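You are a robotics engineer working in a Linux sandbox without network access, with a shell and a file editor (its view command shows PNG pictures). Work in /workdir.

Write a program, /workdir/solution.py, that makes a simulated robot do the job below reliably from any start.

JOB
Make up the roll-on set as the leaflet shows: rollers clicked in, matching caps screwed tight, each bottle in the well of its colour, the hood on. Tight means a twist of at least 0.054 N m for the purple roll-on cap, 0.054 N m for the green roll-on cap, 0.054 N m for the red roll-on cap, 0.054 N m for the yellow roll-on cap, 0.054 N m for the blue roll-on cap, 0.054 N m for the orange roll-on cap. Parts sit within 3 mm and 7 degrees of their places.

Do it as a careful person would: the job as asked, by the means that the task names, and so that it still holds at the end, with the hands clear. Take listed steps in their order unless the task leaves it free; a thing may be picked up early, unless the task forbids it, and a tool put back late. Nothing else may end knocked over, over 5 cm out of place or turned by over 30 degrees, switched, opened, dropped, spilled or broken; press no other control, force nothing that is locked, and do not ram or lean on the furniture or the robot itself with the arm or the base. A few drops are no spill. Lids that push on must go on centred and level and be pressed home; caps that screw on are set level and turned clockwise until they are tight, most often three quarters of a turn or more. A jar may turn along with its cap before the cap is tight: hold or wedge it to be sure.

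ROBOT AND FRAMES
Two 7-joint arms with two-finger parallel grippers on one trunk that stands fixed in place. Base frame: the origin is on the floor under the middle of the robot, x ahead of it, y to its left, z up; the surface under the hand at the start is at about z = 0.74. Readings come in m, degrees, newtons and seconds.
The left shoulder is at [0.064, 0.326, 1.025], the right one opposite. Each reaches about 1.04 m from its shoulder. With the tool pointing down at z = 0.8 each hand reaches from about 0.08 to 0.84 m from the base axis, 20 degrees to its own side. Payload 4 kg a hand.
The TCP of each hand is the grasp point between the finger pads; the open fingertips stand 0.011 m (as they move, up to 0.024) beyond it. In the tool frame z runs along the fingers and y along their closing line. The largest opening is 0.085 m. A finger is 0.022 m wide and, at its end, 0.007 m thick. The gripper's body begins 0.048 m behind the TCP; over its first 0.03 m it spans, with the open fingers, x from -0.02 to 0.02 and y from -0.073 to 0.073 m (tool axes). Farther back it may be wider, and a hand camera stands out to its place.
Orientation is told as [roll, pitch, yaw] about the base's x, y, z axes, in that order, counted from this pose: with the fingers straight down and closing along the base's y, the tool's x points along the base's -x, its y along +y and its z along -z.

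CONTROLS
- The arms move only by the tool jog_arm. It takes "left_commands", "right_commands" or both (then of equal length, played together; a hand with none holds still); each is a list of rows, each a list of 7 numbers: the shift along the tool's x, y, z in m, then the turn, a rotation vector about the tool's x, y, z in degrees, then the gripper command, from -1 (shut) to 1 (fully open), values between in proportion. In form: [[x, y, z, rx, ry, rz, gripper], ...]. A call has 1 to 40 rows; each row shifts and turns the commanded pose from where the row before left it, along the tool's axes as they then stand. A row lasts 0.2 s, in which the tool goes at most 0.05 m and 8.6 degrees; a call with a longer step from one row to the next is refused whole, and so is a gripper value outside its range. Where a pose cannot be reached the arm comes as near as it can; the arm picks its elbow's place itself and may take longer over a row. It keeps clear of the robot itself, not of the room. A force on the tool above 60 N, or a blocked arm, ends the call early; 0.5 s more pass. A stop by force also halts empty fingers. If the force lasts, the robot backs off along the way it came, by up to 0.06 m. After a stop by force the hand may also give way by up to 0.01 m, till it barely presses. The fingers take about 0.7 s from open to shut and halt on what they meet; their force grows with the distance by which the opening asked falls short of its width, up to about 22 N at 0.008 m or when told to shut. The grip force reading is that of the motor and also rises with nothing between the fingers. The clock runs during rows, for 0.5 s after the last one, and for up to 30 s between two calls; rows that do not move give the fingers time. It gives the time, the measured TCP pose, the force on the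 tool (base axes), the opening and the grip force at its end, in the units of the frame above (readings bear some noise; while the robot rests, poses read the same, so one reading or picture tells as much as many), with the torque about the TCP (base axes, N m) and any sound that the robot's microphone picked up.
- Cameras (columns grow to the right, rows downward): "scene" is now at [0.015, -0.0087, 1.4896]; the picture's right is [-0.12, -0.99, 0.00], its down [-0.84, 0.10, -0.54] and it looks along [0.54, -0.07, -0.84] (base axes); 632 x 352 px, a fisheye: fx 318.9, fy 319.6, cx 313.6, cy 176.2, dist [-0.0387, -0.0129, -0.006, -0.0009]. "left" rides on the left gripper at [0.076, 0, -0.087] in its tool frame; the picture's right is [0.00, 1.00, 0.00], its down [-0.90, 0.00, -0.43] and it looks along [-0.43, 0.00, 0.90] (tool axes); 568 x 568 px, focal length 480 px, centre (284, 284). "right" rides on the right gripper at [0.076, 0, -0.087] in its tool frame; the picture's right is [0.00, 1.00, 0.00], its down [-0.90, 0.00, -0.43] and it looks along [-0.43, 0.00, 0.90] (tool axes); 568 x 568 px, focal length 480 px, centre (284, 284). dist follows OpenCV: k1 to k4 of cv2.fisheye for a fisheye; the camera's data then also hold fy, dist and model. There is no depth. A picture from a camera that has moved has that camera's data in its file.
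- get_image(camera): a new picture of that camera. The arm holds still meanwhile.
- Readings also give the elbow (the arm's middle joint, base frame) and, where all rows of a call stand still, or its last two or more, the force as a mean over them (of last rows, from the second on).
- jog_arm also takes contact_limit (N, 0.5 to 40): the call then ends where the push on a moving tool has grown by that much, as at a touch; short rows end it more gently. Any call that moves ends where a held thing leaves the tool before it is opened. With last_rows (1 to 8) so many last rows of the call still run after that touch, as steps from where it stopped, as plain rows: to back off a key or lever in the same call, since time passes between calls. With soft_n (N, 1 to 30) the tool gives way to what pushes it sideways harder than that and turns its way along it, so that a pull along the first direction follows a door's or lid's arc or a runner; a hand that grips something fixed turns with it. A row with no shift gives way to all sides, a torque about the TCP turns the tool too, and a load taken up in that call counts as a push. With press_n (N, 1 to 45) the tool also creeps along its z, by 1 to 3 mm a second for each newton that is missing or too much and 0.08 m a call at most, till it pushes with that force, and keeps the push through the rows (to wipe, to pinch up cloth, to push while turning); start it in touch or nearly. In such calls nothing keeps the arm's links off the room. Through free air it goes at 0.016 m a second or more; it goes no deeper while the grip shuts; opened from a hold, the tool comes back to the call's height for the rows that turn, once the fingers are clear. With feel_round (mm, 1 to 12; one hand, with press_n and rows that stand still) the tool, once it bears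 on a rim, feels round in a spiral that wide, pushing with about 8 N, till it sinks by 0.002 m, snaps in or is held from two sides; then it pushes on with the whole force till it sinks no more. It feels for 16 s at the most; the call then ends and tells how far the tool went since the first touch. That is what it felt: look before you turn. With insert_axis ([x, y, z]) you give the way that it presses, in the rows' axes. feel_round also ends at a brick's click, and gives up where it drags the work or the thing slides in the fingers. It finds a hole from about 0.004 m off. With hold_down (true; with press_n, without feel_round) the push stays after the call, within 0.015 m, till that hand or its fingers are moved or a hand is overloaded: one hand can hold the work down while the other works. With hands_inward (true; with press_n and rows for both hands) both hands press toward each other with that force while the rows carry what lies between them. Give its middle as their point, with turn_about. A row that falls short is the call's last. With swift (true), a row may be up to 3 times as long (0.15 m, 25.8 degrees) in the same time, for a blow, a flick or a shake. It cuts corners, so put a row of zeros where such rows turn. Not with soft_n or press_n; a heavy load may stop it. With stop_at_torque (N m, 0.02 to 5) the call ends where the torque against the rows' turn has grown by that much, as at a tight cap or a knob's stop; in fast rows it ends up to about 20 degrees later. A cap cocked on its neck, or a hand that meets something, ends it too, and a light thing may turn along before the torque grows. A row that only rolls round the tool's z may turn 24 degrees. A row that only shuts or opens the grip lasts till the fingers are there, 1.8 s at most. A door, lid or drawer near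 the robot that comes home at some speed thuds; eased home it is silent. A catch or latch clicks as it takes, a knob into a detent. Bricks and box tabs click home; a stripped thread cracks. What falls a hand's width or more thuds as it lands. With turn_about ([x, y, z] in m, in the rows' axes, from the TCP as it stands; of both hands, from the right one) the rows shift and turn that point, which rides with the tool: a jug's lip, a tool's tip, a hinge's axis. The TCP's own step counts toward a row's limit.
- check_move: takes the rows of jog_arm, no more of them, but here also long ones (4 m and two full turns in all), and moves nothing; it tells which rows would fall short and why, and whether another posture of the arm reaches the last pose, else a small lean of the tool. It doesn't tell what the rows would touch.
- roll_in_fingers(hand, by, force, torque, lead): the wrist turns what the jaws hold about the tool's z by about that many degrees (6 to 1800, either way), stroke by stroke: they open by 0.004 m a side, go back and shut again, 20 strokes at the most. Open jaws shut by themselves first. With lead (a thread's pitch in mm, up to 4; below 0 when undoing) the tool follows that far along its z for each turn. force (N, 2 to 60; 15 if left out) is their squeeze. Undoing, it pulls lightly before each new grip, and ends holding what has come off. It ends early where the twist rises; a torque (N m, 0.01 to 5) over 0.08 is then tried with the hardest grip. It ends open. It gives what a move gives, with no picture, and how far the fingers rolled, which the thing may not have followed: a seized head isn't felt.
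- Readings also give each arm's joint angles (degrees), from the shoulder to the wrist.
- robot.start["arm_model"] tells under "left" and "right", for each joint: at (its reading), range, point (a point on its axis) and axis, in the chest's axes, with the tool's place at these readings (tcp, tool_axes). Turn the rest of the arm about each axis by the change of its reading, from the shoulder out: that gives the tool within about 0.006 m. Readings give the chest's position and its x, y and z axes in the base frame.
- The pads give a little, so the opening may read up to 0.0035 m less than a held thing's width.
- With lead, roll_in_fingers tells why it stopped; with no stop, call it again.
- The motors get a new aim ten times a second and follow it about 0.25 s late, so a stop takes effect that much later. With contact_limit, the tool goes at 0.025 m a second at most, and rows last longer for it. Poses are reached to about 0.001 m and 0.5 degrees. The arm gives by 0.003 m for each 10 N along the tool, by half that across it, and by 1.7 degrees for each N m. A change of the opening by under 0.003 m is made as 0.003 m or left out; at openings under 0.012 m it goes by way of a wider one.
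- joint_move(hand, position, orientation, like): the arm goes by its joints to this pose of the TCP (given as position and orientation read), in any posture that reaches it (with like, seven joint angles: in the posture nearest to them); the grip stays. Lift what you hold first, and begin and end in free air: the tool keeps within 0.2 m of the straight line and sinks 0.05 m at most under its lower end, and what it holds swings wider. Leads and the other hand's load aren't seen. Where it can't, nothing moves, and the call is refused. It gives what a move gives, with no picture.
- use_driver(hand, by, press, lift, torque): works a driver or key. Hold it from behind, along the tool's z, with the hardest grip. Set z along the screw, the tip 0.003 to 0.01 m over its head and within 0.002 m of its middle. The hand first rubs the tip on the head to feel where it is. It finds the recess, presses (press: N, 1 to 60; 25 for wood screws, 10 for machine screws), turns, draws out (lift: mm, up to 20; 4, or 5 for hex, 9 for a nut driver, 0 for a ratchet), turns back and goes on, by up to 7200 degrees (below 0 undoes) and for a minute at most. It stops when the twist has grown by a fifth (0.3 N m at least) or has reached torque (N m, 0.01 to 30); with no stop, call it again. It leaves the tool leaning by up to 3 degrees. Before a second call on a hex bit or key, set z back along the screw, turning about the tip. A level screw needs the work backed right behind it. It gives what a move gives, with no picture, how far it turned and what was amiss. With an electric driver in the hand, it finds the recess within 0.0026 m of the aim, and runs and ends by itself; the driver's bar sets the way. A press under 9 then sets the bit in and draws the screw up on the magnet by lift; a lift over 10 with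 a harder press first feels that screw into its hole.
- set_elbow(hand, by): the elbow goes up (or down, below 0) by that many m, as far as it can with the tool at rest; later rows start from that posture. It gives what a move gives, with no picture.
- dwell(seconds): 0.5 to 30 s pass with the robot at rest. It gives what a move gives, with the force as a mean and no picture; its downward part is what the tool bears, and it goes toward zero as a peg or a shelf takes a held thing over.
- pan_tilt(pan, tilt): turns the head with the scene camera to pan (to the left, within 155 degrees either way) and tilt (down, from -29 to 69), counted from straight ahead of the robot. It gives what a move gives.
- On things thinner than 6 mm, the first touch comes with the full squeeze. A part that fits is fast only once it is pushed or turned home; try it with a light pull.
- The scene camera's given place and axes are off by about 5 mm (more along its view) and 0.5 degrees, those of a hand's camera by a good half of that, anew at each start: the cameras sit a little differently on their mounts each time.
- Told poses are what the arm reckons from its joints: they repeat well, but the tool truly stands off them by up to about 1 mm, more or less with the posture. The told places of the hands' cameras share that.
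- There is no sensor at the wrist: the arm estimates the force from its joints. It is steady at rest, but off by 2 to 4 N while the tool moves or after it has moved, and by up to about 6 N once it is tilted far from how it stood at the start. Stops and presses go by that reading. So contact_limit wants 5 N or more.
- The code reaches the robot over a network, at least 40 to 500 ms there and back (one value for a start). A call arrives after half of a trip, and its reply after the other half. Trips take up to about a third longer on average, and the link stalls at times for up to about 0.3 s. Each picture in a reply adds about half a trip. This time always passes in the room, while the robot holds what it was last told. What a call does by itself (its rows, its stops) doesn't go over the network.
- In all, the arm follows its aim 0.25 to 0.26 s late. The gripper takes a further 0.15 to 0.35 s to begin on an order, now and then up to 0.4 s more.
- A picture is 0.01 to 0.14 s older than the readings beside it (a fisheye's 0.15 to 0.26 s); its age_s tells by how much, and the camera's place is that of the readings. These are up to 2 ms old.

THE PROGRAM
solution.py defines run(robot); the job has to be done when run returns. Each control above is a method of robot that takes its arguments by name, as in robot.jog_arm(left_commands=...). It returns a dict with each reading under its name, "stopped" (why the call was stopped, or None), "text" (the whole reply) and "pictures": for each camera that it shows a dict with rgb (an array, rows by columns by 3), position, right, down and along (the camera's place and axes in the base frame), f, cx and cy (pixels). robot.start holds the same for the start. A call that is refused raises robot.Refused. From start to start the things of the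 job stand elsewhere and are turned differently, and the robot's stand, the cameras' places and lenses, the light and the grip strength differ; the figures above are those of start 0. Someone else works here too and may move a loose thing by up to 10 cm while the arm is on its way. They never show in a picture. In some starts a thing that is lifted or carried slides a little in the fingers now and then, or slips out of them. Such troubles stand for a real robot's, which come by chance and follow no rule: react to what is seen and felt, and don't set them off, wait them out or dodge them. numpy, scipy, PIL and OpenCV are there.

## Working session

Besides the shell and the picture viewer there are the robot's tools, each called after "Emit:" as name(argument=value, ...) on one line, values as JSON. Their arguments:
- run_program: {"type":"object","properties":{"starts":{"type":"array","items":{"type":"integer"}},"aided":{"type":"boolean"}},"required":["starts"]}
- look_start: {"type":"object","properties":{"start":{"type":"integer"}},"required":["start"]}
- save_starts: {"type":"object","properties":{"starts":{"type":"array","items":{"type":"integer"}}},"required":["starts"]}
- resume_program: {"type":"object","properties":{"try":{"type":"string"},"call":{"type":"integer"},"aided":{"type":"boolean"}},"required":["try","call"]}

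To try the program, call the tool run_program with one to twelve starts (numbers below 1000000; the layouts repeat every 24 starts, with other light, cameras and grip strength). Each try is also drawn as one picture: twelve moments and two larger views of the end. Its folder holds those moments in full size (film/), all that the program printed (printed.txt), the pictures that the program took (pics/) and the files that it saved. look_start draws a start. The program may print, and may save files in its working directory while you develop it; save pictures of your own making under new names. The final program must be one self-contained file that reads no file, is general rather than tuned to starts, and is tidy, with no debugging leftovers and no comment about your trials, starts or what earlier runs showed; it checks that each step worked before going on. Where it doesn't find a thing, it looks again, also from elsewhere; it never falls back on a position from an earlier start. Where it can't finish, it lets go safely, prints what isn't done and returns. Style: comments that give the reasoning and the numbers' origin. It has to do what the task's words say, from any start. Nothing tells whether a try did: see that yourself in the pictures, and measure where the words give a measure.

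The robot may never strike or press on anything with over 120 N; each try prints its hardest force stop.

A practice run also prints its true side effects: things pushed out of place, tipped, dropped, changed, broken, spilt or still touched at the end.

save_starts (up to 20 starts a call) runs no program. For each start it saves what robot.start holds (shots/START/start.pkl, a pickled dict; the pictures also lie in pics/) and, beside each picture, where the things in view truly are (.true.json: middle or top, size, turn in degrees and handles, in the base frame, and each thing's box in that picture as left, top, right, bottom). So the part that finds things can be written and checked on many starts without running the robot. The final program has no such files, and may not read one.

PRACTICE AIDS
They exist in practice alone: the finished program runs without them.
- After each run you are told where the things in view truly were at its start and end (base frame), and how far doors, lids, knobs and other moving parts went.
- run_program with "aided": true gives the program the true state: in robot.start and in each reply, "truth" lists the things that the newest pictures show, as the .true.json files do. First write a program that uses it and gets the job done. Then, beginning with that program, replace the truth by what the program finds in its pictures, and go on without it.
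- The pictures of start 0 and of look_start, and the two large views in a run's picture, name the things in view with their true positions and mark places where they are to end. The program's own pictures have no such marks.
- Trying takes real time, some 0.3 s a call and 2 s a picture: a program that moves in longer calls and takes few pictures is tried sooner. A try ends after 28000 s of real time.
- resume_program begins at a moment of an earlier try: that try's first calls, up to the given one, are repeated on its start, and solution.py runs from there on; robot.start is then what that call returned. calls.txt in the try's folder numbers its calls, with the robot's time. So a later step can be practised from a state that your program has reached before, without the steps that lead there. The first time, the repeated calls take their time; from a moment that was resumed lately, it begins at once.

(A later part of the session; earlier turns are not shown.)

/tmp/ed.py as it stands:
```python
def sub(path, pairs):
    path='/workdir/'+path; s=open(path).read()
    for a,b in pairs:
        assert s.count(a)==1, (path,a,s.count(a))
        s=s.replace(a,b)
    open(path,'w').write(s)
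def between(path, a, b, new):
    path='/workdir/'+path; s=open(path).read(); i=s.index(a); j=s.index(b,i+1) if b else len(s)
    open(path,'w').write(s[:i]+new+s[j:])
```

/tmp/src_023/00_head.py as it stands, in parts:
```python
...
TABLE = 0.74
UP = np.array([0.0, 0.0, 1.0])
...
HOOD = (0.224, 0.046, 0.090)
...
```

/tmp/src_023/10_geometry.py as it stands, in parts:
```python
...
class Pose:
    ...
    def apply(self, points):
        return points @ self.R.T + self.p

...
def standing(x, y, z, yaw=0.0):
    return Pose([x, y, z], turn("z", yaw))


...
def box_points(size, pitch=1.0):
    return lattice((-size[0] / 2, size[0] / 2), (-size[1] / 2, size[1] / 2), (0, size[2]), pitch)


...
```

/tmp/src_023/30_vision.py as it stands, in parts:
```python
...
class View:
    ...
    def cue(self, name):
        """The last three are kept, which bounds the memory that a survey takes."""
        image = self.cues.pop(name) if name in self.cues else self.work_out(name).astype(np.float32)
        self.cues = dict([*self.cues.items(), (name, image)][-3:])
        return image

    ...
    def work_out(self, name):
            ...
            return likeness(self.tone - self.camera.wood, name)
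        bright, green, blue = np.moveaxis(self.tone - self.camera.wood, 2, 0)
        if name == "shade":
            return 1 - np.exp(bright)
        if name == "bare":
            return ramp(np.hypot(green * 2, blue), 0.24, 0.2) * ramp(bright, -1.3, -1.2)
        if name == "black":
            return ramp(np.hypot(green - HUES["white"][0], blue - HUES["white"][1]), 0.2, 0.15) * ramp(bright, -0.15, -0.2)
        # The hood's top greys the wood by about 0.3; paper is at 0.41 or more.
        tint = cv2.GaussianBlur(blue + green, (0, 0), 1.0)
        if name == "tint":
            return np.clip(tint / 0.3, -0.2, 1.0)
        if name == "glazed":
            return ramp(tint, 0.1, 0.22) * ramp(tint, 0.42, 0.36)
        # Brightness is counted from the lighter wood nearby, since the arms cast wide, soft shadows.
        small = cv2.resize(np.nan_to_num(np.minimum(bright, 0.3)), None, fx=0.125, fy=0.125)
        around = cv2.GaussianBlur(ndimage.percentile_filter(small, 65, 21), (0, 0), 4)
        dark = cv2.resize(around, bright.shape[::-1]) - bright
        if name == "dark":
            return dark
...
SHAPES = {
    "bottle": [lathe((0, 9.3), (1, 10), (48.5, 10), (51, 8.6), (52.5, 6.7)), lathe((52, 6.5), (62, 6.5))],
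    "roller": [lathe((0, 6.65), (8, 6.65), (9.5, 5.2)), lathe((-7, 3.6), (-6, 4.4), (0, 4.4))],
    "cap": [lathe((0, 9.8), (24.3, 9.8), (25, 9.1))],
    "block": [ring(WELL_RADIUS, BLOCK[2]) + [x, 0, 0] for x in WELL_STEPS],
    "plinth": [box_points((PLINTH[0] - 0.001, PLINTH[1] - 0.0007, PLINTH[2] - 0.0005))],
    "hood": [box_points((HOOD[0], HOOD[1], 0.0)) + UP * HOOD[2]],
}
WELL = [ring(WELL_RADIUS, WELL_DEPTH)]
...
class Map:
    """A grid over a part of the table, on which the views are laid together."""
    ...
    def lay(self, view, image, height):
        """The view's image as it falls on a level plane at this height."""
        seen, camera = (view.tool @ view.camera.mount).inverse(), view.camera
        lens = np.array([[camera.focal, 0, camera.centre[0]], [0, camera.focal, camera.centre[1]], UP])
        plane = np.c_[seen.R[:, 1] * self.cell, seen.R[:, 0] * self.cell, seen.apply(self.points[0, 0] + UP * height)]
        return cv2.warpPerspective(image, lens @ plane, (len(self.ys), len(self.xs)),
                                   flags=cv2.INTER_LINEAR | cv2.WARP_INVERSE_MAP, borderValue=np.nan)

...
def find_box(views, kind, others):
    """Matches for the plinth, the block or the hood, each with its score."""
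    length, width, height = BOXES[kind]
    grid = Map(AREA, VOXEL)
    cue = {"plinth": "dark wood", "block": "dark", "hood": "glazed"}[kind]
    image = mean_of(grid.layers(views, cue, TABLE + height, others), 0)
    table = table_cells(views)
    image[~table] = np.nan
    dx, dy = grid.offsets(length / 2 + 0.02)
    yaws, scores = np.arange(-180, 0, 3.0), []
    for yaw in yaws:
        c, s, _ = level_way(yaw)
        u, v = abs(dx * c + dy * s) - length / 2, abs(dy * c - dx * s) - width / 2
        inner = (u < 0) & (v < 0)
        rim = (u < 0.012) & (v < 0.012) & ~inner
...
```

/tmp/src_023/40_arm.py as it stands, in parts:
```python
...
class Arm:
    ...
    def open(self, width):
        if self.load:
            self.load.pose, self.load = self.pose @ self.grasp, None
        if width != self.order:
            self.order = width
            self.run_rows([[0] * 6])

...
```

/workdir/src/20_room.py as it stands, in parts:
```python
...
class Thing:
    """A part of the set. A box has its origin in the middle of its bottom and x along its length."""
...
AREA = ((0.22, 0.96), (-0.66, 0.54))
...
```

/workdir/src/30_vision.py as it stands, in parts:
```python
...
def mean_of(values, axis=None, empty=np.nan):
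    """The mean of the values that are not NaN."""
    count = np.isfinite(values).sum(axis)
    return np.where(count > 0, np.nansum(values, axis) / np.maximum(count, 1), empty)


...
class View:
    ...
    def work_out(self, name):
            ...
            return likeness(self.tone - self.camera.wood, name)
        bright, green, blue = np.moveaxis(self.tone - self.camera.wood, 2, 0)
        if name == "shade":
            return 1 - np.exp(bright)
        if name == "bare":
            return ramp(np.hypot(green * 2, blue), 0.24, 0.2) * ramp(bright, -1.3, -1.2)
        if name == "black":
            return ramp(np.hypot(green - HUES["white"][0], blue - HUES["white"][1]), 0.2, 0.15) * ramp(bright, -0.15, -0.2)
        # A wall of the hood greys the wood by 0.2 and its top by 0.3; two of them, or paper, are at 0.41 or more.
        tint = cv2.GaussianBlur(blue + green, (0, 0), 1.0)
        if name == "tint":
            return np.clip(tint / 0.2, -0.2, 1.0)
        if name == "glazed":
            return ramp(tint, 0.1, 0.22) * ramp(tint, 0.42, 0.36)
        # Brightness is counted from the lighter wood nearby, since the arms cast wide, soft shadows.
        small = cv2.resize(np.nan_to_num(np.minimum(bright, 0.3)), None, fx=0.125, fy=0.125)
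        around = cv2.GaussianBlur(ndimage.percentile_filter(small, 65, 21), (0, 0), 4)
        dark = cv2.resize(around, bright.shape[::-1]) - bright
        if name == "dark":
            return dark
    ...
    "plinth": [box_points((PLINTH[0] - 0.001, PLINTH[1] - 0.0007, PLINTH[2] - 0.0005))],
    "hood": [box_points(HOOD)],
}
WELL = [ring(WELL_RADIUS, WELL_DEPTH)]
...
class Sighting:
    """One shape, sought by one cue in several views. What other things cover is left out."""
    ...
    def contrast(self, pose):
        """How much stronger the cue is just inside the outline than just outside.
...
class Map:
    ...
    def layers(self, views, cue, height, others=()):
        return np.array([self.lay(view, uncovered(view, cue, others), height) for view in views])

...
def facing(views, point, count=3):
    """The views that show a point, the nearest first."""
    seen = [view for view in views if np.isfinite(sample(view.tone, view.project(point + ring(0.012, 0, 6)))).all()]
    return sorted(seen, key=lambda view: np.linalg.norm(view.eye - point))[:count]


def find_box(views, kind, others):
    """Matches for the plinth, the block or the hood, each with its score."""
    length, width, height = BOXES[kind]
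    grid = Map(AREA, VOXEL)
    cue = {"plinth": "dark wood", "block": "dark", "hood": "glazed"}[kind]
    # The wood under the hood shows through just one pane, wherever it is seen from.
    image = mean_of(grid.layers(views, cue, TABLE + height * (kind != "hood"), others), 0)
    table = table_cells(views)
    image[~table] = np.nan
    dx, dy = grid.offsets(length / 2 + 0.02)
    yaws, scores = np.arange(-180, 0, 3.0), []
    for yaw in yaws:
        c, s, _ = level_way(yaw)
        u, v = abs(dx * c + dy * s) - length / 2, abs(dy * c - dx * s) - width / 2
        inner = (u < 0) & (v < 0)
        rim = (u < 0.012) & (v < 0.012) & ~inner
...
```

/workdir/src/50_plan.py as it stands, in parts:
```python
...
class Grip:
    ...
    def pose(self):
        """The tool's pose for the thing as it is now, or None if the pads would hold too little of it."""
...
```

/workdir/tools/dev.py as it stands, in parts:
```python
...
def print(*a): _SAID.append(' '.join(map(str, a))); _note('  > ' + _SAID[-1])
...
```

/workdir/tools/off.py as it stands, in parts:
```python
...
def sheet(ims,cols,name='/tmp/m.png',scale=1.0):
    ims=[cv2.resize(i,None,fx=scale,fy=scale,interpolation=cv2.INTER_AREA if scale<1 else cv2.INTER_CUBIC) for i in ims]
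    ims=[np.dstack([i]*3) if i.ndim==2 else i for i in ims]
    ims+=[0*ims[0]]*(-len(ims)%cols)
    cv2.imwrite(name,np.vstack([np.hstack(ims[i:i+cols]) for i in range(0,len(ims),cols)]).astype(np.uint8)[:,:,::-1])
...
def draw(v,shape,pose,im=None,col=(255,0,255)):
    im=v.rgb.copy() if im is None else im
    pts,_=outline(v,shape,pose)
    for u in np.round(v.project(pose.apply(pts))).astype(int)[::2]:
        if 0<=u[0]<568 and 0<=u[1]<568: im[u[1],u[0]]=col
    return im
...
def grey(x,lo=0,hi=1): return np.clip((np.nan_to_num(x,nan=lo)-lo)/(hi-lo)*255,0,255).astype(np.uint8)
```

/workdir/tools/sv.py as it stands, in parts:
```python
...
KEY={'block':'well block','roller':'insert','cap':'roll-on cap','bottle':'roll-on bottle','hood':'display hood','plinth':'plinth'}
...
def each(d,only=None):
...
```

```bash
cd /workdir && sed -n 330,570p src/60_job.py; cat /tmp/bx.py; cat tools/sv.py; cat tools/off.py
```

```text
        tools = [tool + np.cross(aside, UP) * ahead + aside * sideways for ahead, sideways in SEARCH]
        if arm.load.kind in BOXES:
            # This turn moves its ends by one step.
            tools[5:5] = [Pose(tool.p, turn("z", angle) @ tool.R) for angle in (0.6, -0.6, 1.2, -1.2)]
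        heights = []
        for trial in tools:
            heights.append(self.touch_down(arm, trial, entry, sure))
            if heights[-1] < sure:
                return
            arm.shift(UP * 0.008, step=0.004)
            if len(heights) >= 7 and min(heights) < likely:
                if self.touch_down(arm, tools[np.argmin(heights)], entry, likely) < likely:
                    return
                break
        arm.jog(Pose(arm.pose.p * [1, 1, 0] + UP * (tool.p[2] + entry + 0.012), tool.R), step=0.01)
        raise Trouble(f"the {arm.load} does not go in")

    def set_in(self, arm, goal, colour):
        thing, snaps = arm.load, self.link.snaps
        arm.step_over(goal @ arm.grasp.inverse() + UP * (FITS[thing.kind][0] + 0.012))
        if thing.kind == "cap":
            # Held upright, a cap shows the camera its top in full light: that settles which end is up.
            lead = open_end_lead([arm.look(at_load=True)], Thing("cap", SLIDING @ arm.grasp))
            if lead < -0.3:
                self.put_down(arm, arm.taken_at)
                return self.weigh_ends(thing, -thing.lead - 2)
        self.lower(arm, goal)
        self.let_go(arm)
        thing.pose, thing.colour, thing.fitted = goal, colour, True
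        thing.fast = thing.kind == "roller" and self.link.snaps > snaps

    def plan_fit(self, things, goals, skip):
        """The easiest way to bring one of the things to its place, if need be by way of a roomy spot."""
        best = Plan()
        for thing in things:
            if best.cost > DETOUR:
                best = min(best, plan_move(self.arms, thing, goals, skip, self.shake))
        for thing in things:
            if best.cost > AWKWARD:
                aside = self.plan_aside(thing)
                if aside.cost < best.cost:
                    place, thing.pose = thing.pose, aside.goal
                    aside.cost += DETOUR + plan_move(self.arms, thing, goals, skip, self.shake).cost
                    thing.pose = place
                    best = min(best, aside)
        return best

    def fit(self, kind, colour):
        """Brings one part to its place, or first does what that needs: a closer look, or making room."""
        room, seat = self.room, self.seat(kind, colour)
        goals = [seat, seat @ standing(0, 0, 0, 180)] if kind == "hood" else [seat]
        below = [thing for thing in room.things if thing.fitted and (thing.colour == colour or kind in BOXES)]
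        things = [thing for thing in room.all(kind) if not thing.fitted and thing.colour in (None, colour)]
        if not things:
            raise Trouble(f"the {Thing(kind, None, colour)} is nowhere to be seen")
        if things[0].lead < 0.1 and (kind == "block" or kind == "cap" and things[0].lies):
            self.orient(self.arms[int(things[0].middle[1] < 0)], things[0])
        plan = self.plan_fit(things, goals, below)
        if kind != "hood" and self.make_room(plan.cost, lambda: self.plan_fit(things, goals, below).cost, things):
            return
        if plan.cost == math.inf:
            self.doubts += [thing.middle for thing in things]
            raise Trouble(f"no hand can bring the {things[0]} to its place")
        if plan.aside:
            return self.put_aside(plan)
        if kind in BOXES:
            self.aim_ahead(plan)
        if self.pick_up(plan):
            self.set_in(plan.arm, self.aim(plan.arm, plan.goal, colour), colour)

    # ------------------------------------------------------------ making parts fast

    def level_pose(self, arm, point, tilt, opening, skip):
        """The best pose for a level hand that has a point 7 mm behind its fingertips, where the fingers are thin
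        enough to go between the bottles. Room is made for it if need be."""
        poses = [Pose(point - level_way(heading) * 0.017, tool_axes(heading, tilt)) for heading in range(-90, 91, 5)]

        def costs():
            return [ending_cost(arm, pose, opening, skip) for pose in poses]

        self.make_room(min(costs()), lambda: min(costs()))
        if min(costs()) == math.inf:
            raise Trouble(f"the {arm.name} hand does not get at the set")
        return poses[np.argmin(costs())]

    def press(self, kind, colour):
        """Presses a roller's ball with the side of the shut fingers. It snaps in at about 19 N."""
        roller = self.room.fitted(kind, colour)
        skip = [roller, self.room.fitted("bottle", colour)]
        arm = min(self.arms, key=lambda arm: np.linalg.norm(arm.pose.p - roller.pose.p))
        pose = self.level_pose(arm, roller.pose.p + UP * (ROUND[kind][2] + 0.011), 90, 0.0, skip)
        arm.other.park()
        arm.travel(pose + UP * 0.02)
        arm.shut()
        arm.creep(pose + UP * 0.005)
        snaps = self.link.snaps
        for force in (24, 34):
            arm.jog(pose + -0.035 * UP, step=0.0015, contact_limit=force)
            arm.jog(pose + UP * 0.005, step=0.005)
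            if self.link.snaps > snaps:
                roller.fast = True
                break
        arm.shift(UP * 0.02)
        if not roller.fast:
            raise Trouble(f"the {roller} did not snap in")

    def turning_plan(self, bottle):
        """The arm that turns a bottle's cap, its pose, and how the other hand moves the bottle for that.
        A hand that points straight down does not reach a far set, so the lifted bottle is then leaned
        toward the robot, about the middle of what stays in the well."""
        pivot = Pose(bottle.pose.p + UP * (WELL_DEPTH - LIFT) / 2, self.need("plinth").pose.R)
        height = CAP_REST + ROUND["cap"][2] - CAP_GRIP + tip_length(GRIPS["cap"][0])
        for lean in range(0, 17, 2):
            motion = (pivot + UP * LIFT) @ Pose([0, 0, 0], turn("x", lean)) @ pivot.inverse()
            choices = []
            for arm, heading in itertools.product(self.arms, range(0, 360, 15)):
                pose = motion @ Pose(bottle.pose.p + UP * height, tool_axes(heading))
                joints, stretch = arm.chain.posture(pose), arm.chain.stretch(pose + UP * 0.03)
                if joints is not None and stretch < arm.chain.reach - 0.006:
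                    choices.append((arm.chain.strain(joints) + (joints[6] / 40) ** 2 + stretch * 50, arm, pose))
            if choices:
                return *min(choices, key=lambda choice: choice[0])[1:], lean, motion
        raise Trouble(f"no hand gets above the {bottle}")

    def screw(self, arm, tool, cap, rest):
        """Turns a cap till it is tight. The tool's pose is the one for a cap that still rests on its thread."""
        def seen_at(sunk):
            # From above, its rounded edge makes a cap seem 1 mm lower than it is.
            return self.sight(arm, tool, SHAPES["cap"], cap.colour, rest + -sunk * axis, rise=0.004).p + 0.001 * axis

        axis = rest.R[:, 2]
        arm.open(0.028)
        grip = tool + (seen_at(cap.sunk) - rest.p)
        arm.step_over(grip + -0.03 * grip.R[:, 2])
        arm.feel_along(grip, grip.R[:, 2], 0.025)
        if cap.cocked:
            self.link.call("roll_in_fingers", hand=arm.name, by=-360, force=15, lead=-THREAD_PITCH)
        # The first stop may be a catch in the thread; a second one at once shows that the cap is fast.
        stops = 0
        for _ in range(6):
            stopped = self.link.call("roll_in_fingers", hand=arm.name, by=360, force=15, torque=TIGHT, lead=THREAD_PITCH)["stopped"]
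            stops = stops + 1 if "torque" in (stopped or "") else 0
            if stops == 2 or stopped and not stops:
                break
        arm.order = arm.width
        arm.jog(arm.chain.within_reach(arm.pose + -0.04 * grip.R[:, 2]), step=0.01)
        # A cap that is fast too high up is cocked. One that seems too low has slid down with
        # its bottle, and the other hand's pads may have pinched it.
        # The height is seen within 1 mm; one that stays the same try after try is more and more likely to be right.
        above, allowed = CAP_TRAVEL + (seen_at(CAP_TRAVEL) - rest.p) @ axis, 0.0027 + self.shake * 0.0003
        cap.sunk = CAP_TRAVEL - np.clip(above, 0, CAP_TRAVEL)
        cap.cocked = stops == 2 and above > allowed
        if stops < 2 or abs(above) > allowed:
            raise Trouble(f"the {cap} does not come tight")

    def tighten(self, kind, colour):
        """One hand holds the bottle from the front while the other turns the cap from above."""
        room = self.room
        bottle, cap = room.fitted("bottle", colour), room.fitted(kind, colour)
        turner, _, lean, _ = self.turning_plan(bottle)
        holder = turner.other
        skip = [thing for thing in room.things if thing.fitted and thing.colour == colour] + [room.one("block")]
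        # At this height the pads are 3 mm above the block and 4 mm under the tight cap. The hand points down
        # by 8 degrees to clear the table, or so that the lean brings it to nearly level.
        hold = self.level_pose(holder, bottle.pose.p + UP * (0.036 + lean * 0.0001), min(82, 88 - lean), 0.027, skip)
        turner.park()
        holder.open(0.027)
        hold = self.align_set(holder, hold, SHAPES[kind], colour, cap.pose) @ hold
        holder.step_over(hold + -0.06 * hold.R[:, 2])
        holder.feel_along(hold, hold.R[:, 2], 0.04)
        holder.shut()
        if abs(holder.width - GRIPS["bottle"][0]) > 0.003:
            raise Trouble(f"the fingers did not get the {bottle}")
        _, above, _, motion = self.turning_plan(bottle)
        try:
            holder.jog(hold + UP * LIFT * 0.8, step=0.003)
            for _ in range(2):
                holder.jog(motion @ hold, step=0.002)
            self.screw(turner, above, cap, motion @ self.seat(kind, colour))
            cap.fast = True
        finally:
            cap.pose = self.seat(kind, colour) + -UP * (CAP_TRAVEL if cap.fast else cap.sunk)
            turner.park()
            holder.jog(hold + UP * LIFT * 0.8, step=0.002)
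            for _ in range(2):
                holder.jog(hold, step=0.002, contact_limit=6)
            self.let_go(holder)

    # ------------------------------------------------------------ the order of work

    def open_steps(self):
        """What is still to do, in the leaflet's order."""
        row = sorted(COLOURS, key=lambda colour: self.wells.get(colour, 0))
        steps = [("fit", "block", None)] + [("fit", "bottle", colour) for colour in row]
        steps += [(action, "roller", colour) for colour in row for action in ("fit", "press")]
        steps += [(action, "cap", colour) for action in ("fit", "tighten") for colour in row]
        steps += [("fit", "hood", None)]
        parts = [self.room.fitted(kind, colour) for _, kind, colour in steps]
        return [step for step, part in zip(steps, parts) if not (part and (step[0] == "fit" or part.fast))]

    def back_off(self):
        """Puts what a hand holds back where it came from, and draws both hands out of the work."""
        for arm in sorted(self.arms, key=lambda arm: -arm.pose.p[2]):
            try:
                if arm.load:
                    self.put_down(arm, arm.taken_at)
                elif arm.pose.p[2] < TABLE + 0.13:
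                    self.let_go(arm)
                arm.park()
            except Trouble as trouble:
                print(trouble)

    def work(self):
        tries, failures, surveyed = collections.Counter(), collections.Counter(), False
        while self.open_steps():
            step = action, kind, colour = self.open_steps()[0]
            tries[step] += 1
            if failures[step] > 5 or tries[step] > 16:
                break
            self.shake, self.room.leeway = 2.0 * failures[step], min(VOXEL, LEEWAY + 0.001 * failures[step])
            try:
                if surveyed:
                    getattr(self, action)(kind, colour)
                else:
                    self.survey()
                surveyed = True
            except Trouble as trouble:
                print(f"{trouble}; looking again")
                failures[step] += 1
                surveyed = False
                self.back_off()
        self.back_off()
        for action, kind, colour in self.open_steps():
            print(f"not done: {action} the {Thing(kind, None, colour)}")


def run(robot):
    Job(robot).work()
exec(open('/workdir/tools/sv.py').read())
for d in sys.argv[2:]:
  for n,job,V,T in each(d):
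    out=[]; others=[t for t in job.room.things]
    for kind in ('block','plinth','hood'):
        if job.room.one(kind): continue
        t=[x for x in T if KEY[kind] in x['name']][0]
        if kind[0] in sys.argv[1]:
            F=sorted(find_box(V,kind,others),key=lambda m:-m[1])
            if not F: out.append(kind+' NONE'); continue
            th=F[0][0]; e=1000*(th.pose.p-t['centre'])[:2]; rest=[s for x,s in F if np.linalg.norm(x.pose.p-th.pose.p)>0.005]
            out.append('%s x=%.2f %.2f/%.2f e %4.1f %4.1f %4.1f%s'%(kind,t['centre'][0],F[0][1],max(rest,default=0),*e,wrap(2*(th.pose.yaw-t['yaw']))/2,' <<<<' if np.linalg.norm(e)>3 else ''))
        others.append(Thing(kind,standing(*t['centre'][:2],TABLE,t['yaw'])))
    print('%-12s %4d'%(d,n),' | '.join(out),flush=True)
exec(open('/workdir/tools/off.py').read())
import resource
KEY={'block':'well block','roller':'insert','cap':'roll-on cap','bottle':'roll-on bottle','hood':'display hood','plinth':'plinth'}
def first_views(d):
    L=readlog(d); job=Job(FakeRobot(L[0][2])); job.L=L; ns=[i for i,l in enumerate(L) if l[0]=='get_image'][:21]
    for a in job.arms:
        shots=[]
        for n in ns:
            if L[n][1]['camera']==a.name: at(job,n); shots.append((L[n][2]['pictures'][a.name]['rgb'],a.pose))
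        calibrate(a.camera,shots)
    V=[view(job,n) for n in ns]; job.L=None
    return job,V
import re
def surveys(d):
    """cached: list of (call, shots) with camera data, truth"""
    f=f'/tmp/sv/{d}.pkl'
    if not os.path.exists(f):
        os.makedirs('/tmp/sv',exist_ok=True)
        job,V=first_views(d); L=readlog(d); job.L=L; S=[]
        for n in [int(x) for x in re.findall(r'^survey +\(call (\d+)',open(f'/workdir/runs/{d}/notes.txt').read(),re.M)]:
            ns=[i for i in range(n,len(L)) if L[i][0]=='get_image'][:21]
            if len(ns)<21: continue
            shots=[]
            for i in ns:
                at(job,i); a=job.arms[L[i][1]['camera']=='right']; shots.append((a.name,L[i][2]['pictures'][a.name]['rgb'],a.pose.p,a.pose.R,truth_list(L[i][2])))
            ks=[int(g.split('state')[1][:-4]) for g in glob.glob(f'/workdir/runs/{d}/state*.pkl')]; ks=[k for k in ks if k>=ns[-1]]
            fitted=[t for t in pickle.load(open(f'/workdir/runs/{d}/state{min(ks)}.pkl','rb'))['things'] if t['fitted']] if n and ks else [] if not n else None
            if fitted is not None: S.append((n,shots,fitted))
        pickle.dump((L[0][2],[(a.camera.mount.p,a.camera.mount.R,a.camera.wood) for a in job.arms],S),open(f,'wb'))
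    return pickle.load(open(f,'rb'))
def each(d,only=None):
    start,cams,S=surveys(d)
    for n,shots,fitted in S:
        if only is not None and n not in only: continue
        job=Job(FakeRobot(start))
        for a,(p,R,w) in zip(job.arms,cams): a.camera.mount=Pose(p,R); a.camera.wood=w
        V=[]
        for name,rgb,p,R,tr in shots:
            c=job.arms[name=='right'].camera; v=View(rgb,c,Pose(p,R),c.blind(FULL_OPENING)); v.rgb=rgb; v.truth=tr; V.append(v)
        for dd in fitted:
            t=Thing(dd['kind'],None); t.__dict__.update(dd); t.pose=Pose(*dd['pose']); job.room.things.append(t)
        T=list({(t['name'],tuple(t['centre'])):t for v in V for t in v.truth}.values())
        yield n,job,V,T
def error(t,T):
    c=[x for x in T if KEY[t.kind] in x['name'] and (t.kind=='roller' or (t.colour or '') in x['name'])]
    return min([1000*np.linalg.norm((t.middle-x['centre'])[:2]) for x in c],default=-1)
import pickle,glob,sys,time,os
for _f in sorted(glob.glob('/workdir/src/*.py')): exec(compile(open(_f).read(),_f,'exec'))
np.set_printoptions(precision=4,suppress=True,linewidth=190)
def readlog(d):
    out=[]
    with open(f'/workdir/runs/{d}/log.pkl','rb') as f:
        while True:
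            try: out.append(pickle.load(f))
            except (EOFError,pickle.UnpicklingError): return out
class FakeRobot:
    class Refused(Exception): pass
    def __init__(s,start): s.start=start
def truth_list(r):
    T=(r.get('truth') if isinstance(r,dict) else None) or []
    return T['things'] if isinstance(T,dict) else T
def load(d):
    L=readlog(d); link=Link(FakeRobot(L[0][2])); room=Room(); arms={n:Arm(link,room,n) for n in ('left','right')}
    views=[]; truth={}
    for i,(name,k,r) in enumerate(L):
        if isinstance(r,str): continue
        if 'left_position' in r: link.readings=r
        for t in truth_list(r): truth[(t['name'],)+(tuple(t['centre']) if 'insert' in t['name'] else ())]=t
        if name=='get_image' and k['camera']!='scene':
            a=arms[k['camera']]; v=View(r['pictures'][a.name]['rgb'],a.camera,a.pose,a.camera.blind(a.width)); v.arm=a.name; v.rgb=r["pictures"][a.name]["rgb"]; v.n=i; v.truth=truth_list(r); v.width=a.width; views.append(v)
    return views,list(truth.values()),arms
def sheet(ims,cols,name='/tmp/m.png',scale=1.0):
    ims=[cv2.resize(i,None,fx=scale,fy=scale,interpolation=cv2.INTER_AREA if scale<1 else cv2.INTER_CUBIC) for i in ims]
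    ims=[np.dstack([i]*3) if i.ndim==2 else i for i in ims]
    ims+=[0*ims[0]]*(-len(ims)%cols)
    cv2.imwrite(name,np.vstack([np.hstack(ims[i:i+cols]) for i in range(0,len(ims),cols)]).astype(np.uint8)[:,:,::-1])
def tagged(d):
    V,T,A=load(d); learn_wood(V[:14]); tags={}
    for l in open(f'/workdir/runs/{d}/printed.txt'):
        w=l.split()
        if w and w[0]=='VIEW': tags[int(w[1])]=' '.join(w[2:-4])
    for v in V: v.tag=tags.get(v.n,'survey')
    return V,T,A
def tpose(T,key):
    t=[t for t in T if key in t['name']][0]; return standing(t['centre'][0],t['centre'][1],TABLE,t['yaw'])
def draw(v,shape,pose,im=None,col=(255,0,255)):
    im=v.rgb.copy() if im is None else im
    pts,_=outline(v,shape,pose)
    for u in np.round(v.project(pose.apply(pts))).astype(int)[::2]:
        if 0<=u[0]<568 and 0<=u[1]<568: im[u[1],u[0]]=col
    return im
def calibrated(d):
    V,T,A=tagged(d)
    for n,a in A.items():
        t=tpose(T,'block'); calibrate(a.camera,[v for v in V if v.tag=='block' and v.arm==n]+facing([v for v in V[:14] if v.arm==n],t.p,2),t)
    return V,T,A
def restore(d,n):
    """job as it was at call n (state saved at or before it); readings at call n"""
    L=readlog(d); job=Job(FakeRobot(L[0][2]))
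    ks=sorted(int(f.split('state')[1][:-4]) for f in glob.glob(f'/workdir/runs/{d}/state*.pkl')); k=max([k for k in ks if k<=n] or ks[:1])
    st=pickle.load(open(f'/workdir/runs/{d}/state{k}.pkl','rb')); room=job.room
    for dd in st['things']:
        t=Thing(dd['kind'],None); t.__dict__.update(dd); t.pose=Pose(*dd['pose']); room.things.append(t)
    room.foreign=np.load(f'/workdir/runs/{d}/'+st['foreign']).astype(np.float32); room.table=st['table']; job.wells=st['wells']; job.calibrated=True
    for a,(p,R,w) in zip(job.arms,st['cams']): a.camera.mount=Pose(p,R); a.camera.wood=w
    job.L=L; at(job,n); return job
def at(job,n):
    for name,k,r in job.L[:n+1][::-1]:
        if not isinstance(r,str) and 'left_position' in r: job.link.readings=r; return
def view(job,n,load=None,at_load=False):
    while job.L[n][0]!='get_image': n-=1
    at(job,n); name,k,r=job.L[n]; a=job.arms[k['camera']=='right']; rgb=r['pictures'][a.name]['rgb']
    v=View(rgb,a.camera,SLIDING if at_load else a.pose,a.camera.blind(a.width,load)); v.rgb=rgb; v.n=n; v.truth=truth_list(r); v.arm=a; v.width=a.width; return v
def views_before(job,n,count):
    out=[]
    while len(out)<count: out.append(view(job,n)); n=out[-1].n-1
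    return out[::-1]
def grey(x,lo=0,hi=1): return np.clip((np.nan_to_num(x,nan=lo)-lo)/(hi-lo)*255,0,255).astype(np.uint8)
```

```bash
cd /workdir && cat > /tmp/e11.py <<'EOF'
exec(open('/tmp/ed.py').read())
sub('src/30_vision.py',[("""    "hood": [box_points(HOOD)],
""","""    "hood": [box_points((HOOD[0], HOOD[1], 0.0)) + UP * HOOD[2]],
"""),
("""        # A wall of the hood greys the wood by 0.2 and its top by 0.3; two of them, or paper, are at 0.41 or more.
""","""        # The hood's top greys the wood by about 0.3; paper is at 0.41 or more.
"""),
("np.clip(tint / 0.2, -0.2, 1.0)","np.clip(tint / 0.3, -0.2, 1.0)"),
("""    # The wood under the hood shows through just one pane, wherever it is seen from.
    image = mean_of(grid.layers(views, cue, TABLE + height * (kind != "hood"), others), 0)
""","""    image = mean_of(grid.layers(views, cue, TABLE + height, others), 0)
""")])
EOF
python3 /tmp/e11.py; cp -r src /tmp/src_026; ls /tmp/sv; ls runs; df -h /workdir /tmp | cat; free -m
export OMP_NUM_THREADS=1; (time python3 /tmp/bx.py h $(ls /tmp/sv | sed 's/.pkl//') > /tmp/h_old.txt) 2>&1 | grep real; cat /tmp/h_old.txt
```

```text
022_start1.pkl
022_start11.pkl
022_start2.pkl
022_start3.pkl
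022_start4.pkl
022_start6.pkl
022_start8.pkl
022_start9.pkl
023_start0.pkl
023_start1.pkl
023_start6.pkl
023_start8.pkl
024_start24.pkl
024_start48.pkl
025_start24.pkl
025_start48.pkl
026_start1.pkl
026_start12.pkl
026_start13.pkl
026_start14.pkl
026_start15.pkl
026_start16.pkl
002_start1
003_start0
004_start0
005_start0
006_start0
007_start0
008_start0
009_start0
010_start0
011_start0
012_start0
013_start0
014_start0
015_start0
015_start1
015_start10
015_start11
015_start2
015_start3
015_start4
015_start5
015_start6
015_start7
015_start8
015_start9
016_start0
016_start1
016_start11
016_start3
016_start6
016_start7
016_start9
017_start2
018_start2
019_start10
019_start2
019_start5
020_start0
020_start10
020_start2
020_start5
020_start6
020_start9
021_start0
021_start10
021_start2
021_start5
021_start6
021_start9
022_start1
022_start11
022_start2
022_start3
022_start4
022_start6
022_start8
022_start9
023_start0
023_start1
023_start6
023_start8
024_start24
024_start48
025_start24
025_start48
026_start1
026_start12
026_start13
026_start14
026_start15
026_start16
Filesystem      Size  Used Avail Use% Mounted on
/dev/vda        252G   14G   68G  17% /
/dev/vda        252G   14G   68G  17% /
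               total        used        free      shared  buff/cache   available
Mem:            3984         368        2538          13        1320        3615
Swap:              0           0           0
real	7m5.088s
022_start1      0 hood x=0.79 1.34/0.32 e  0.7  0.2  0.2
022_start11     0 hood x=0.76 1.30/0.34 e  0.2 -0.0 -0.4
022_start11   175 hood x=0.76 1.33/0.58 e  0.4 -0.0 -0.3
022_start2      0 hood x=0.77 1.16/0.35 e -0.5 -0.1 -0.6
022_start2    367 hood x=0.77 1.23/0.31 e -0.5 -0.2 -0.6
022_start2   1118 hood x=0.77 1.17/0.57 e  0.6 -0.2 -0.1
022_start3      0 hood x=0.75 1.21/0.47 e  0.5 -0.1  0.1
022_start3    151 hood x=0.75 1.05/0.42 e  0.3 -0.3  0.2
022_start4      0 hood x=0.74 1.18/0.54 e -0.6 -0.4 -0.3
022_start4    203 hood x=0.74 1.22/0.32 e -0.7 -0.5 -0.1
022_start4    736 hood x=0.74 1.09/0.30 e -0.6 -0.3 -0.5
022_start6      0 hood x=0.83 0.88/0.33 e -1.0 -0.2 -0.2
022_start8      0 hood x=0.78 0.89/0.43 e  1.4 -0.5 -0.1
022_start8    475 hood x=0.78 0.79/0.41 e  1.8 -0.5  0.3
022_start8    629 hood x=0.78 0.88/0.27 e  1.2 -0.0 -0.1
022_start8    835 hood x=0.78 0.88/0.29 e  2.2 -0.6 -0.3
022_start8   1043 hood x=0.78 0.77/0.30 e  1.1 -0.7 -0.1
022_start8   1241 hood x=0.78 0.88/0.31 e  1.1 -0.6 -0.2
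022_start8   1333 hood x=0.78 0.86/0.29 e  1.9 -0.5  0.2
022_start8   1425 hood x=0.78 0.79/0.30 e  0.6 -0.2 -0.3
022_start8   1520 hood x=0.78 0.95/0.44 e  1.0 -0.4 -0.2
022_start8   1613 hood x=0.78 0.82/0.39 e  1.7 -0.8  0.1
022_start9      0 hood x=0.41 0.72/0.27 e  0.0 -0.2 -0.2
022_start9    687 hood x=0.36 0.53/0.38 e  0.7  0.5  0.2
022_start9   1362 hood x=0.36 0.34/0.21 e 15.4  1.0  0.2 <<<<
022_start9   1450 hood x=0.36 0.31/0.28 e 507.6 -553.1 -21.7 <<<<
022_start9   1524 hood x=0.36 0.59/0.40 e  0.5  0.4 -0.0
022_start9   1679 hood x=0.36 0.26/0.20 e 21.5  1.0 -0.0 <<<<
022_start9   1764 hood x=0.36 0.58/0.32 e  0.7  0.5 -0.1
023_start0      0 hood x=0.75 1.19/0.32 e -0.7 -0.0 -0.2
023_start0    597 hood x=0.75 1.16/0.29 e -1.1 -0.3  0.1
023_start0    674 hood x=0.75 1.23/0.30 e -0.6 -0.0  0.0
023_start0    812 hood x=0.68 1.23/0.41 e -0.8 -1.3  0.2
023_start1      0 hood x=0.79 1.35/0.32 e  1.1  0.3  0.1
023_start1     97 hood x=0.79 1.08/0.38 e  0.6  0.7  0.1
023_start1    188 hood x=0.79 1.32/0.36 e  0.9  0.3  0.1
023_start1    279 hood x=0.79 1.36/0.39 e  0.9  0.2  0.3
023_start1    369 hood x=0.79 1.04/0.41 e  0.4  0.3  0.1
023_start1    461 hood x=0.79 1.33/0.40 e  0.9  0.1 -0.0
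023_start6      0 hood x=0.83 0.90/0.33 e -1.3 -0.1 -0.2
023_start6    512 hood x=0.83 0.77/0.27 e -1.6  0.0 -0.1
023_start8      0 hood x=0.78 0.91/0.44 e  1.3 -0.3 -0.1
024_start24     0 hood x=0.75 0.92/0.28 e -0.4  0.2 -0.2
024_start48     0 hood x=0.75 1.18/0.30 e -0.5 -0.0 -0.3
025_start24     0 hood x=0.75 0.87/0.28 e  0.1  8.3 -0.2 <<<<
025_start48     0 hood x=0.75 1.18/0.29 e -0.6  0.0 -0.3
026_start1      0 hood x=0.79 1.36/0.33 e  0.7  0.2  0.0
026_start1     98 hood x=0.79 1.07/0.38 e  0.7  0.4  0.0
026_start1    189 hood x=0.79 1.33/0.36 e  0.8 -0.0  0.0
026_start1    281 hood x=0.79 1.38/0.52 e  0.7  0.3  0.1
026_start1    372 hood x=0.79 1.03/0.41 e  0.8  0.5  0.1
026_start1    465 hood x=0.79 1.33/0.35 e  0.7  0.1 -0.0
026_start12     0 hood x=0.77 0.98/0.61 e -0.3  0.5  0.3
026_start12   533 hood x=0.77 1.08/0.65 e -0.2  0.3  0.3
026_start12   631 hood x=0.77 1.07/0.59 e -0.1  0.4  0.2
026_start13     0 hood x=0.79 1.19/0.46 e -0.0 -0.7  0.1
026_start13   152 hood x=0.79 1.08/0.55 e -0.2 -0.7  0.1
026_start13   734 hood x=0.79 1.21/0.47 e  0.2 -1.0  0.1
026_start14     0 hood x=0.71 1.07/0.54 e  0.4 -0.3  0.5
026_start14   323 hood x=0.71 1.14/0.30 e  0.6 -0.3  0.2
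026_start15     0 hood x=0.83 0.46/0.30 e -19.0  1.6 -0.1 <<<<
026_start15   599 hood x=0.83 0.40/0.39 e -25.1 15.6 -0.1 <<<<
026_start15   682 hood x=0.83 0.44/0.23 e -18.6  0.9  0.3 <<<<
026_start15   765 hood x=0.83 0.46/0.26 e -14.4  1.3 -0.1 <<<<
026_start15  1393 hood x=0.84 0.49/0.40 e -30.2 -1.1 -1.2 <<<<
026_start15  1640 hood x=0.84 0.41/0.34 e -14.5 -0.7 -1.5 <<<<
026_start15  1728 hood x=0.84 0.38/0.29 e -23.4 -1.3 -1.2 <<<<
026_start15  1815 hood x=0.84 0.39/0.36 e -25.7 -1.5 -1.8 <<<<
026_start15  1903 hood x=0.84 0.44/0.31 e -14.4 -0.5 -1.3 <<<<
026_start15  1990 hood x=0.84 0.48/0.38 e -29.5 -1.7 -1.3 <<<<
026_start16     0 hood x=0.74 1.20/0.52 e  0.7  0.1  0.1
```

```bash
cd /workdir && cat > /tmp/hm.py <<'EOF'
exec(open('/workdir/tools/sv.py').read())
ims=[]
for d,n0 in (('026_start15',0),('026_start15',1393),('022_start9',1362),('022_start9',1679),('025_start24',0),('022_start8',1043)):
  for n,job,V,T in each(d,[n0]):
    t=[x for x in T if KEY['hood'] in x['name']][0]
    g=Map(AREA,0.0025)
    L=[]
    for v in V:
        b,gr,bl=np.moveaxis(v.tone-v.camera.wood,2,0)
        tint=np.clip(cv2.GaussianBlur(bl+gr,(0,0),1.0),-0.1,0.6).astype(np.float32)
        L.append(g.lay(v,tint,TABLE+HOOD[2]))
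    im=np.dstack([grey(mean_of(np.array(L),0),-0.1,0.6)]*3)
    P=standing(*t['centre'][:2],TABLE,t['yaw']).apply(box_points((HOOD[0],HOOD[1],0)))
    for p in P:
        cv2.circle(im,(int((p[1]-AREA[1][0])/0.0025),int((p[0]-AREA[0][0])/0.0025)),1,(255,0,0),-1)
    ims.append(im[::-1,::-1].copy())
sheet(ims,2,scale=1.5)
EOF
OMP_NUM_THREADS=1 python3 /tmp/hm.py
```

```text
(no output)
```

View /tmp/m.png

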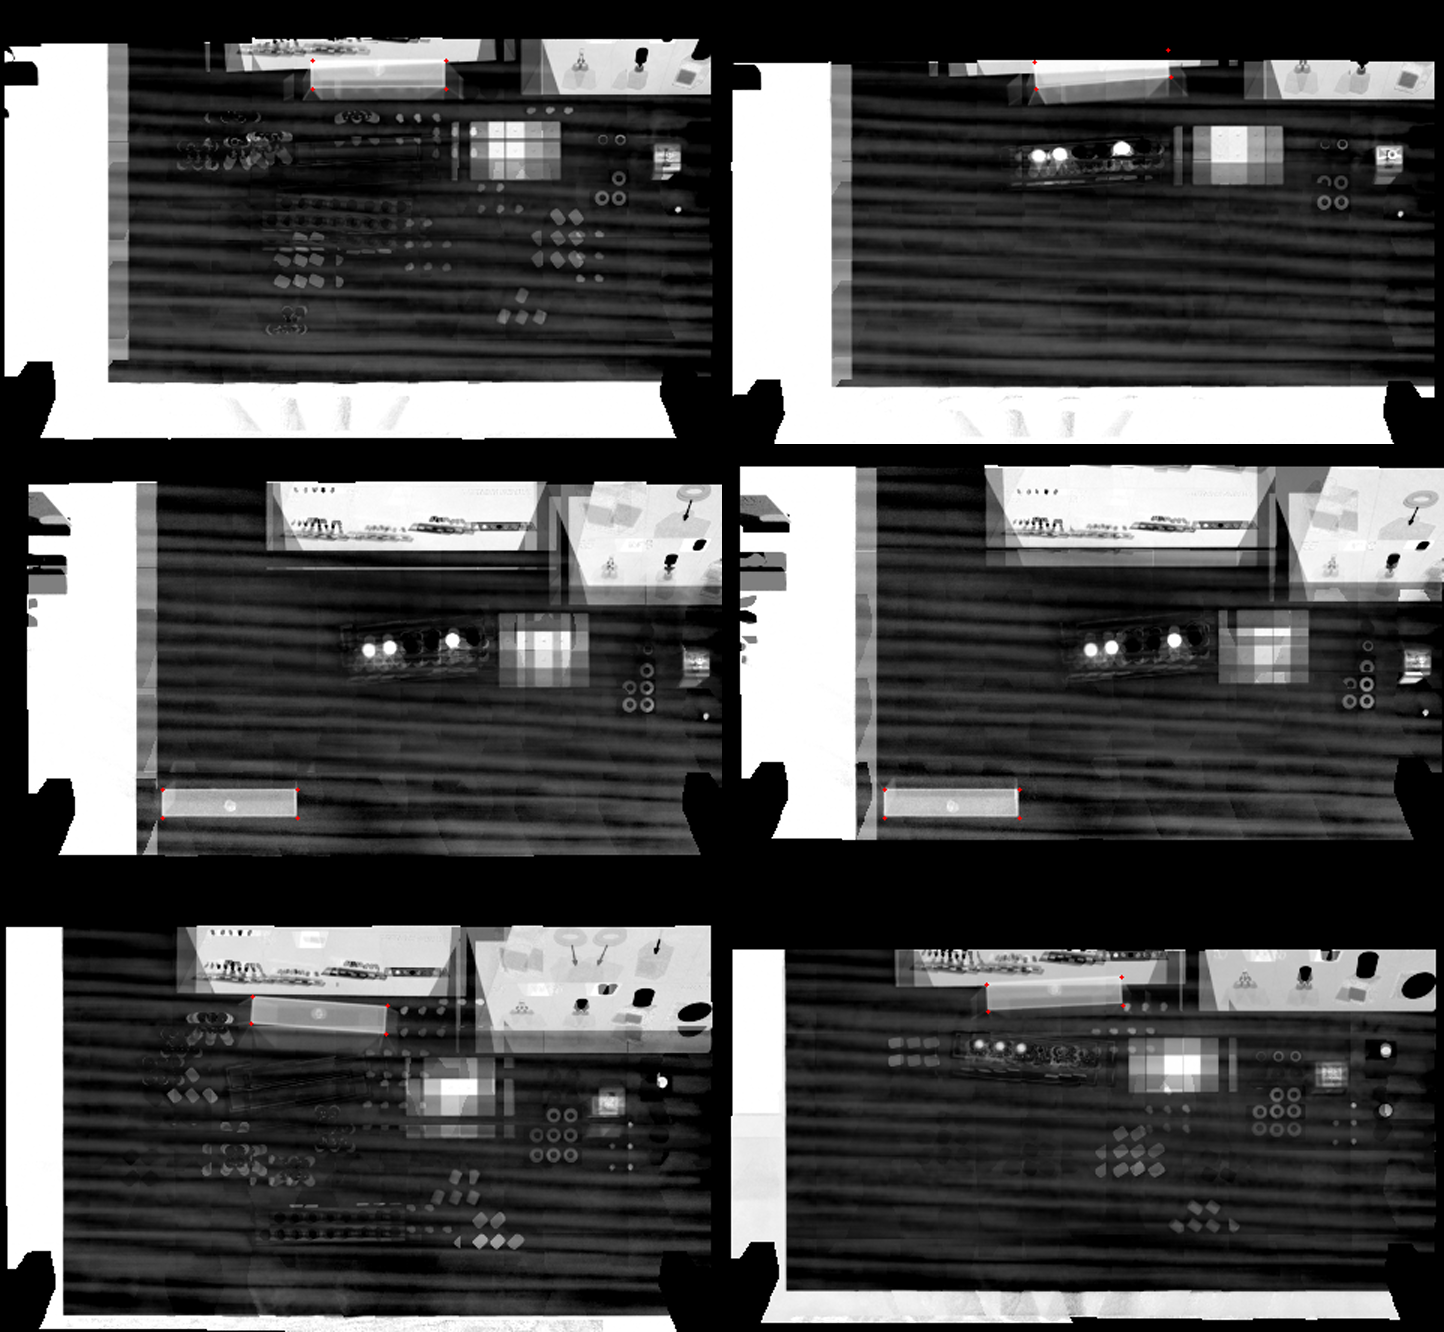

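```bash
cd /workdir && cat > /tmp/pm.py <<'EOF'
exec(open('/workdir/tools/sv.py').read())
ims=[]
for d,n0 in (('026_start1',0),):
  for n,job,V,T in each(d,[n0]):
    t=[x for x in T if KEY['plinth'] in x['name']][0]; print(t)
    b=[x for x in T if KEY['block'] in x['name']][0]; others=[Thing('block',standing(*b['centre'][:2],TABLE,b['yaw']))]
    F=find_box(V,'plinth',others)
    for th,s in F: print(th.pose.p,th.pose.yaw,s)
    tp=standing(*t['centre'][:2],TABLE,t['yaw'])
    g=Map(AREA,0.005)
    im=np.dstack([grey(mean_of(g.layers(V,'dark wood',TABLE+0.014,others),0),0,1)]*3)
    ims.append(cv2.resize(im[::-1,::-1].copy(),(568,568)))
    near=facing(V,tp.p,4)
    S=Sighting(near,SHAPES['plinth'],'walnut',others); print('true contrast',S.contrast(tp),S.contrast(F[0][0].pose))
    for v in near[:2]:
        ims.append(draw(v,SHAPES['plinth'],F[0][0].pose))
    for v in near[:3]:
        ims.append(np.dstack([grey(v.cue('walnut'))]*3))
sheet(ims,3,scale=0.9)
EOF
OMP_NUM_THREADS=1 python3 /tmp/pm.py
```

```text
{'name': 'dark wooden plinth', 'centre': [0.7, -0.075, 0.747], 'size': [0.236, 0.06, 0.014], 'yaw': -92.0, 'tilt': 0, 'foot_top_z': [0.74, 0.754]}
[ 0.7002 -0.0916  0.74  ] -91.95127687698958 0.57617486
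[ 0.9285 -0.1983  0.74  ] -89.65249262461485 0.359169
[ 0.7997 -0.1789  0.74  ] 0.3660680169946332 0.24789292
[ 0.875  -0.5262  0.74  ] -123.51328308698118 0.25768068
true contrast 0.6377480128707035 0.5231811540102103
```

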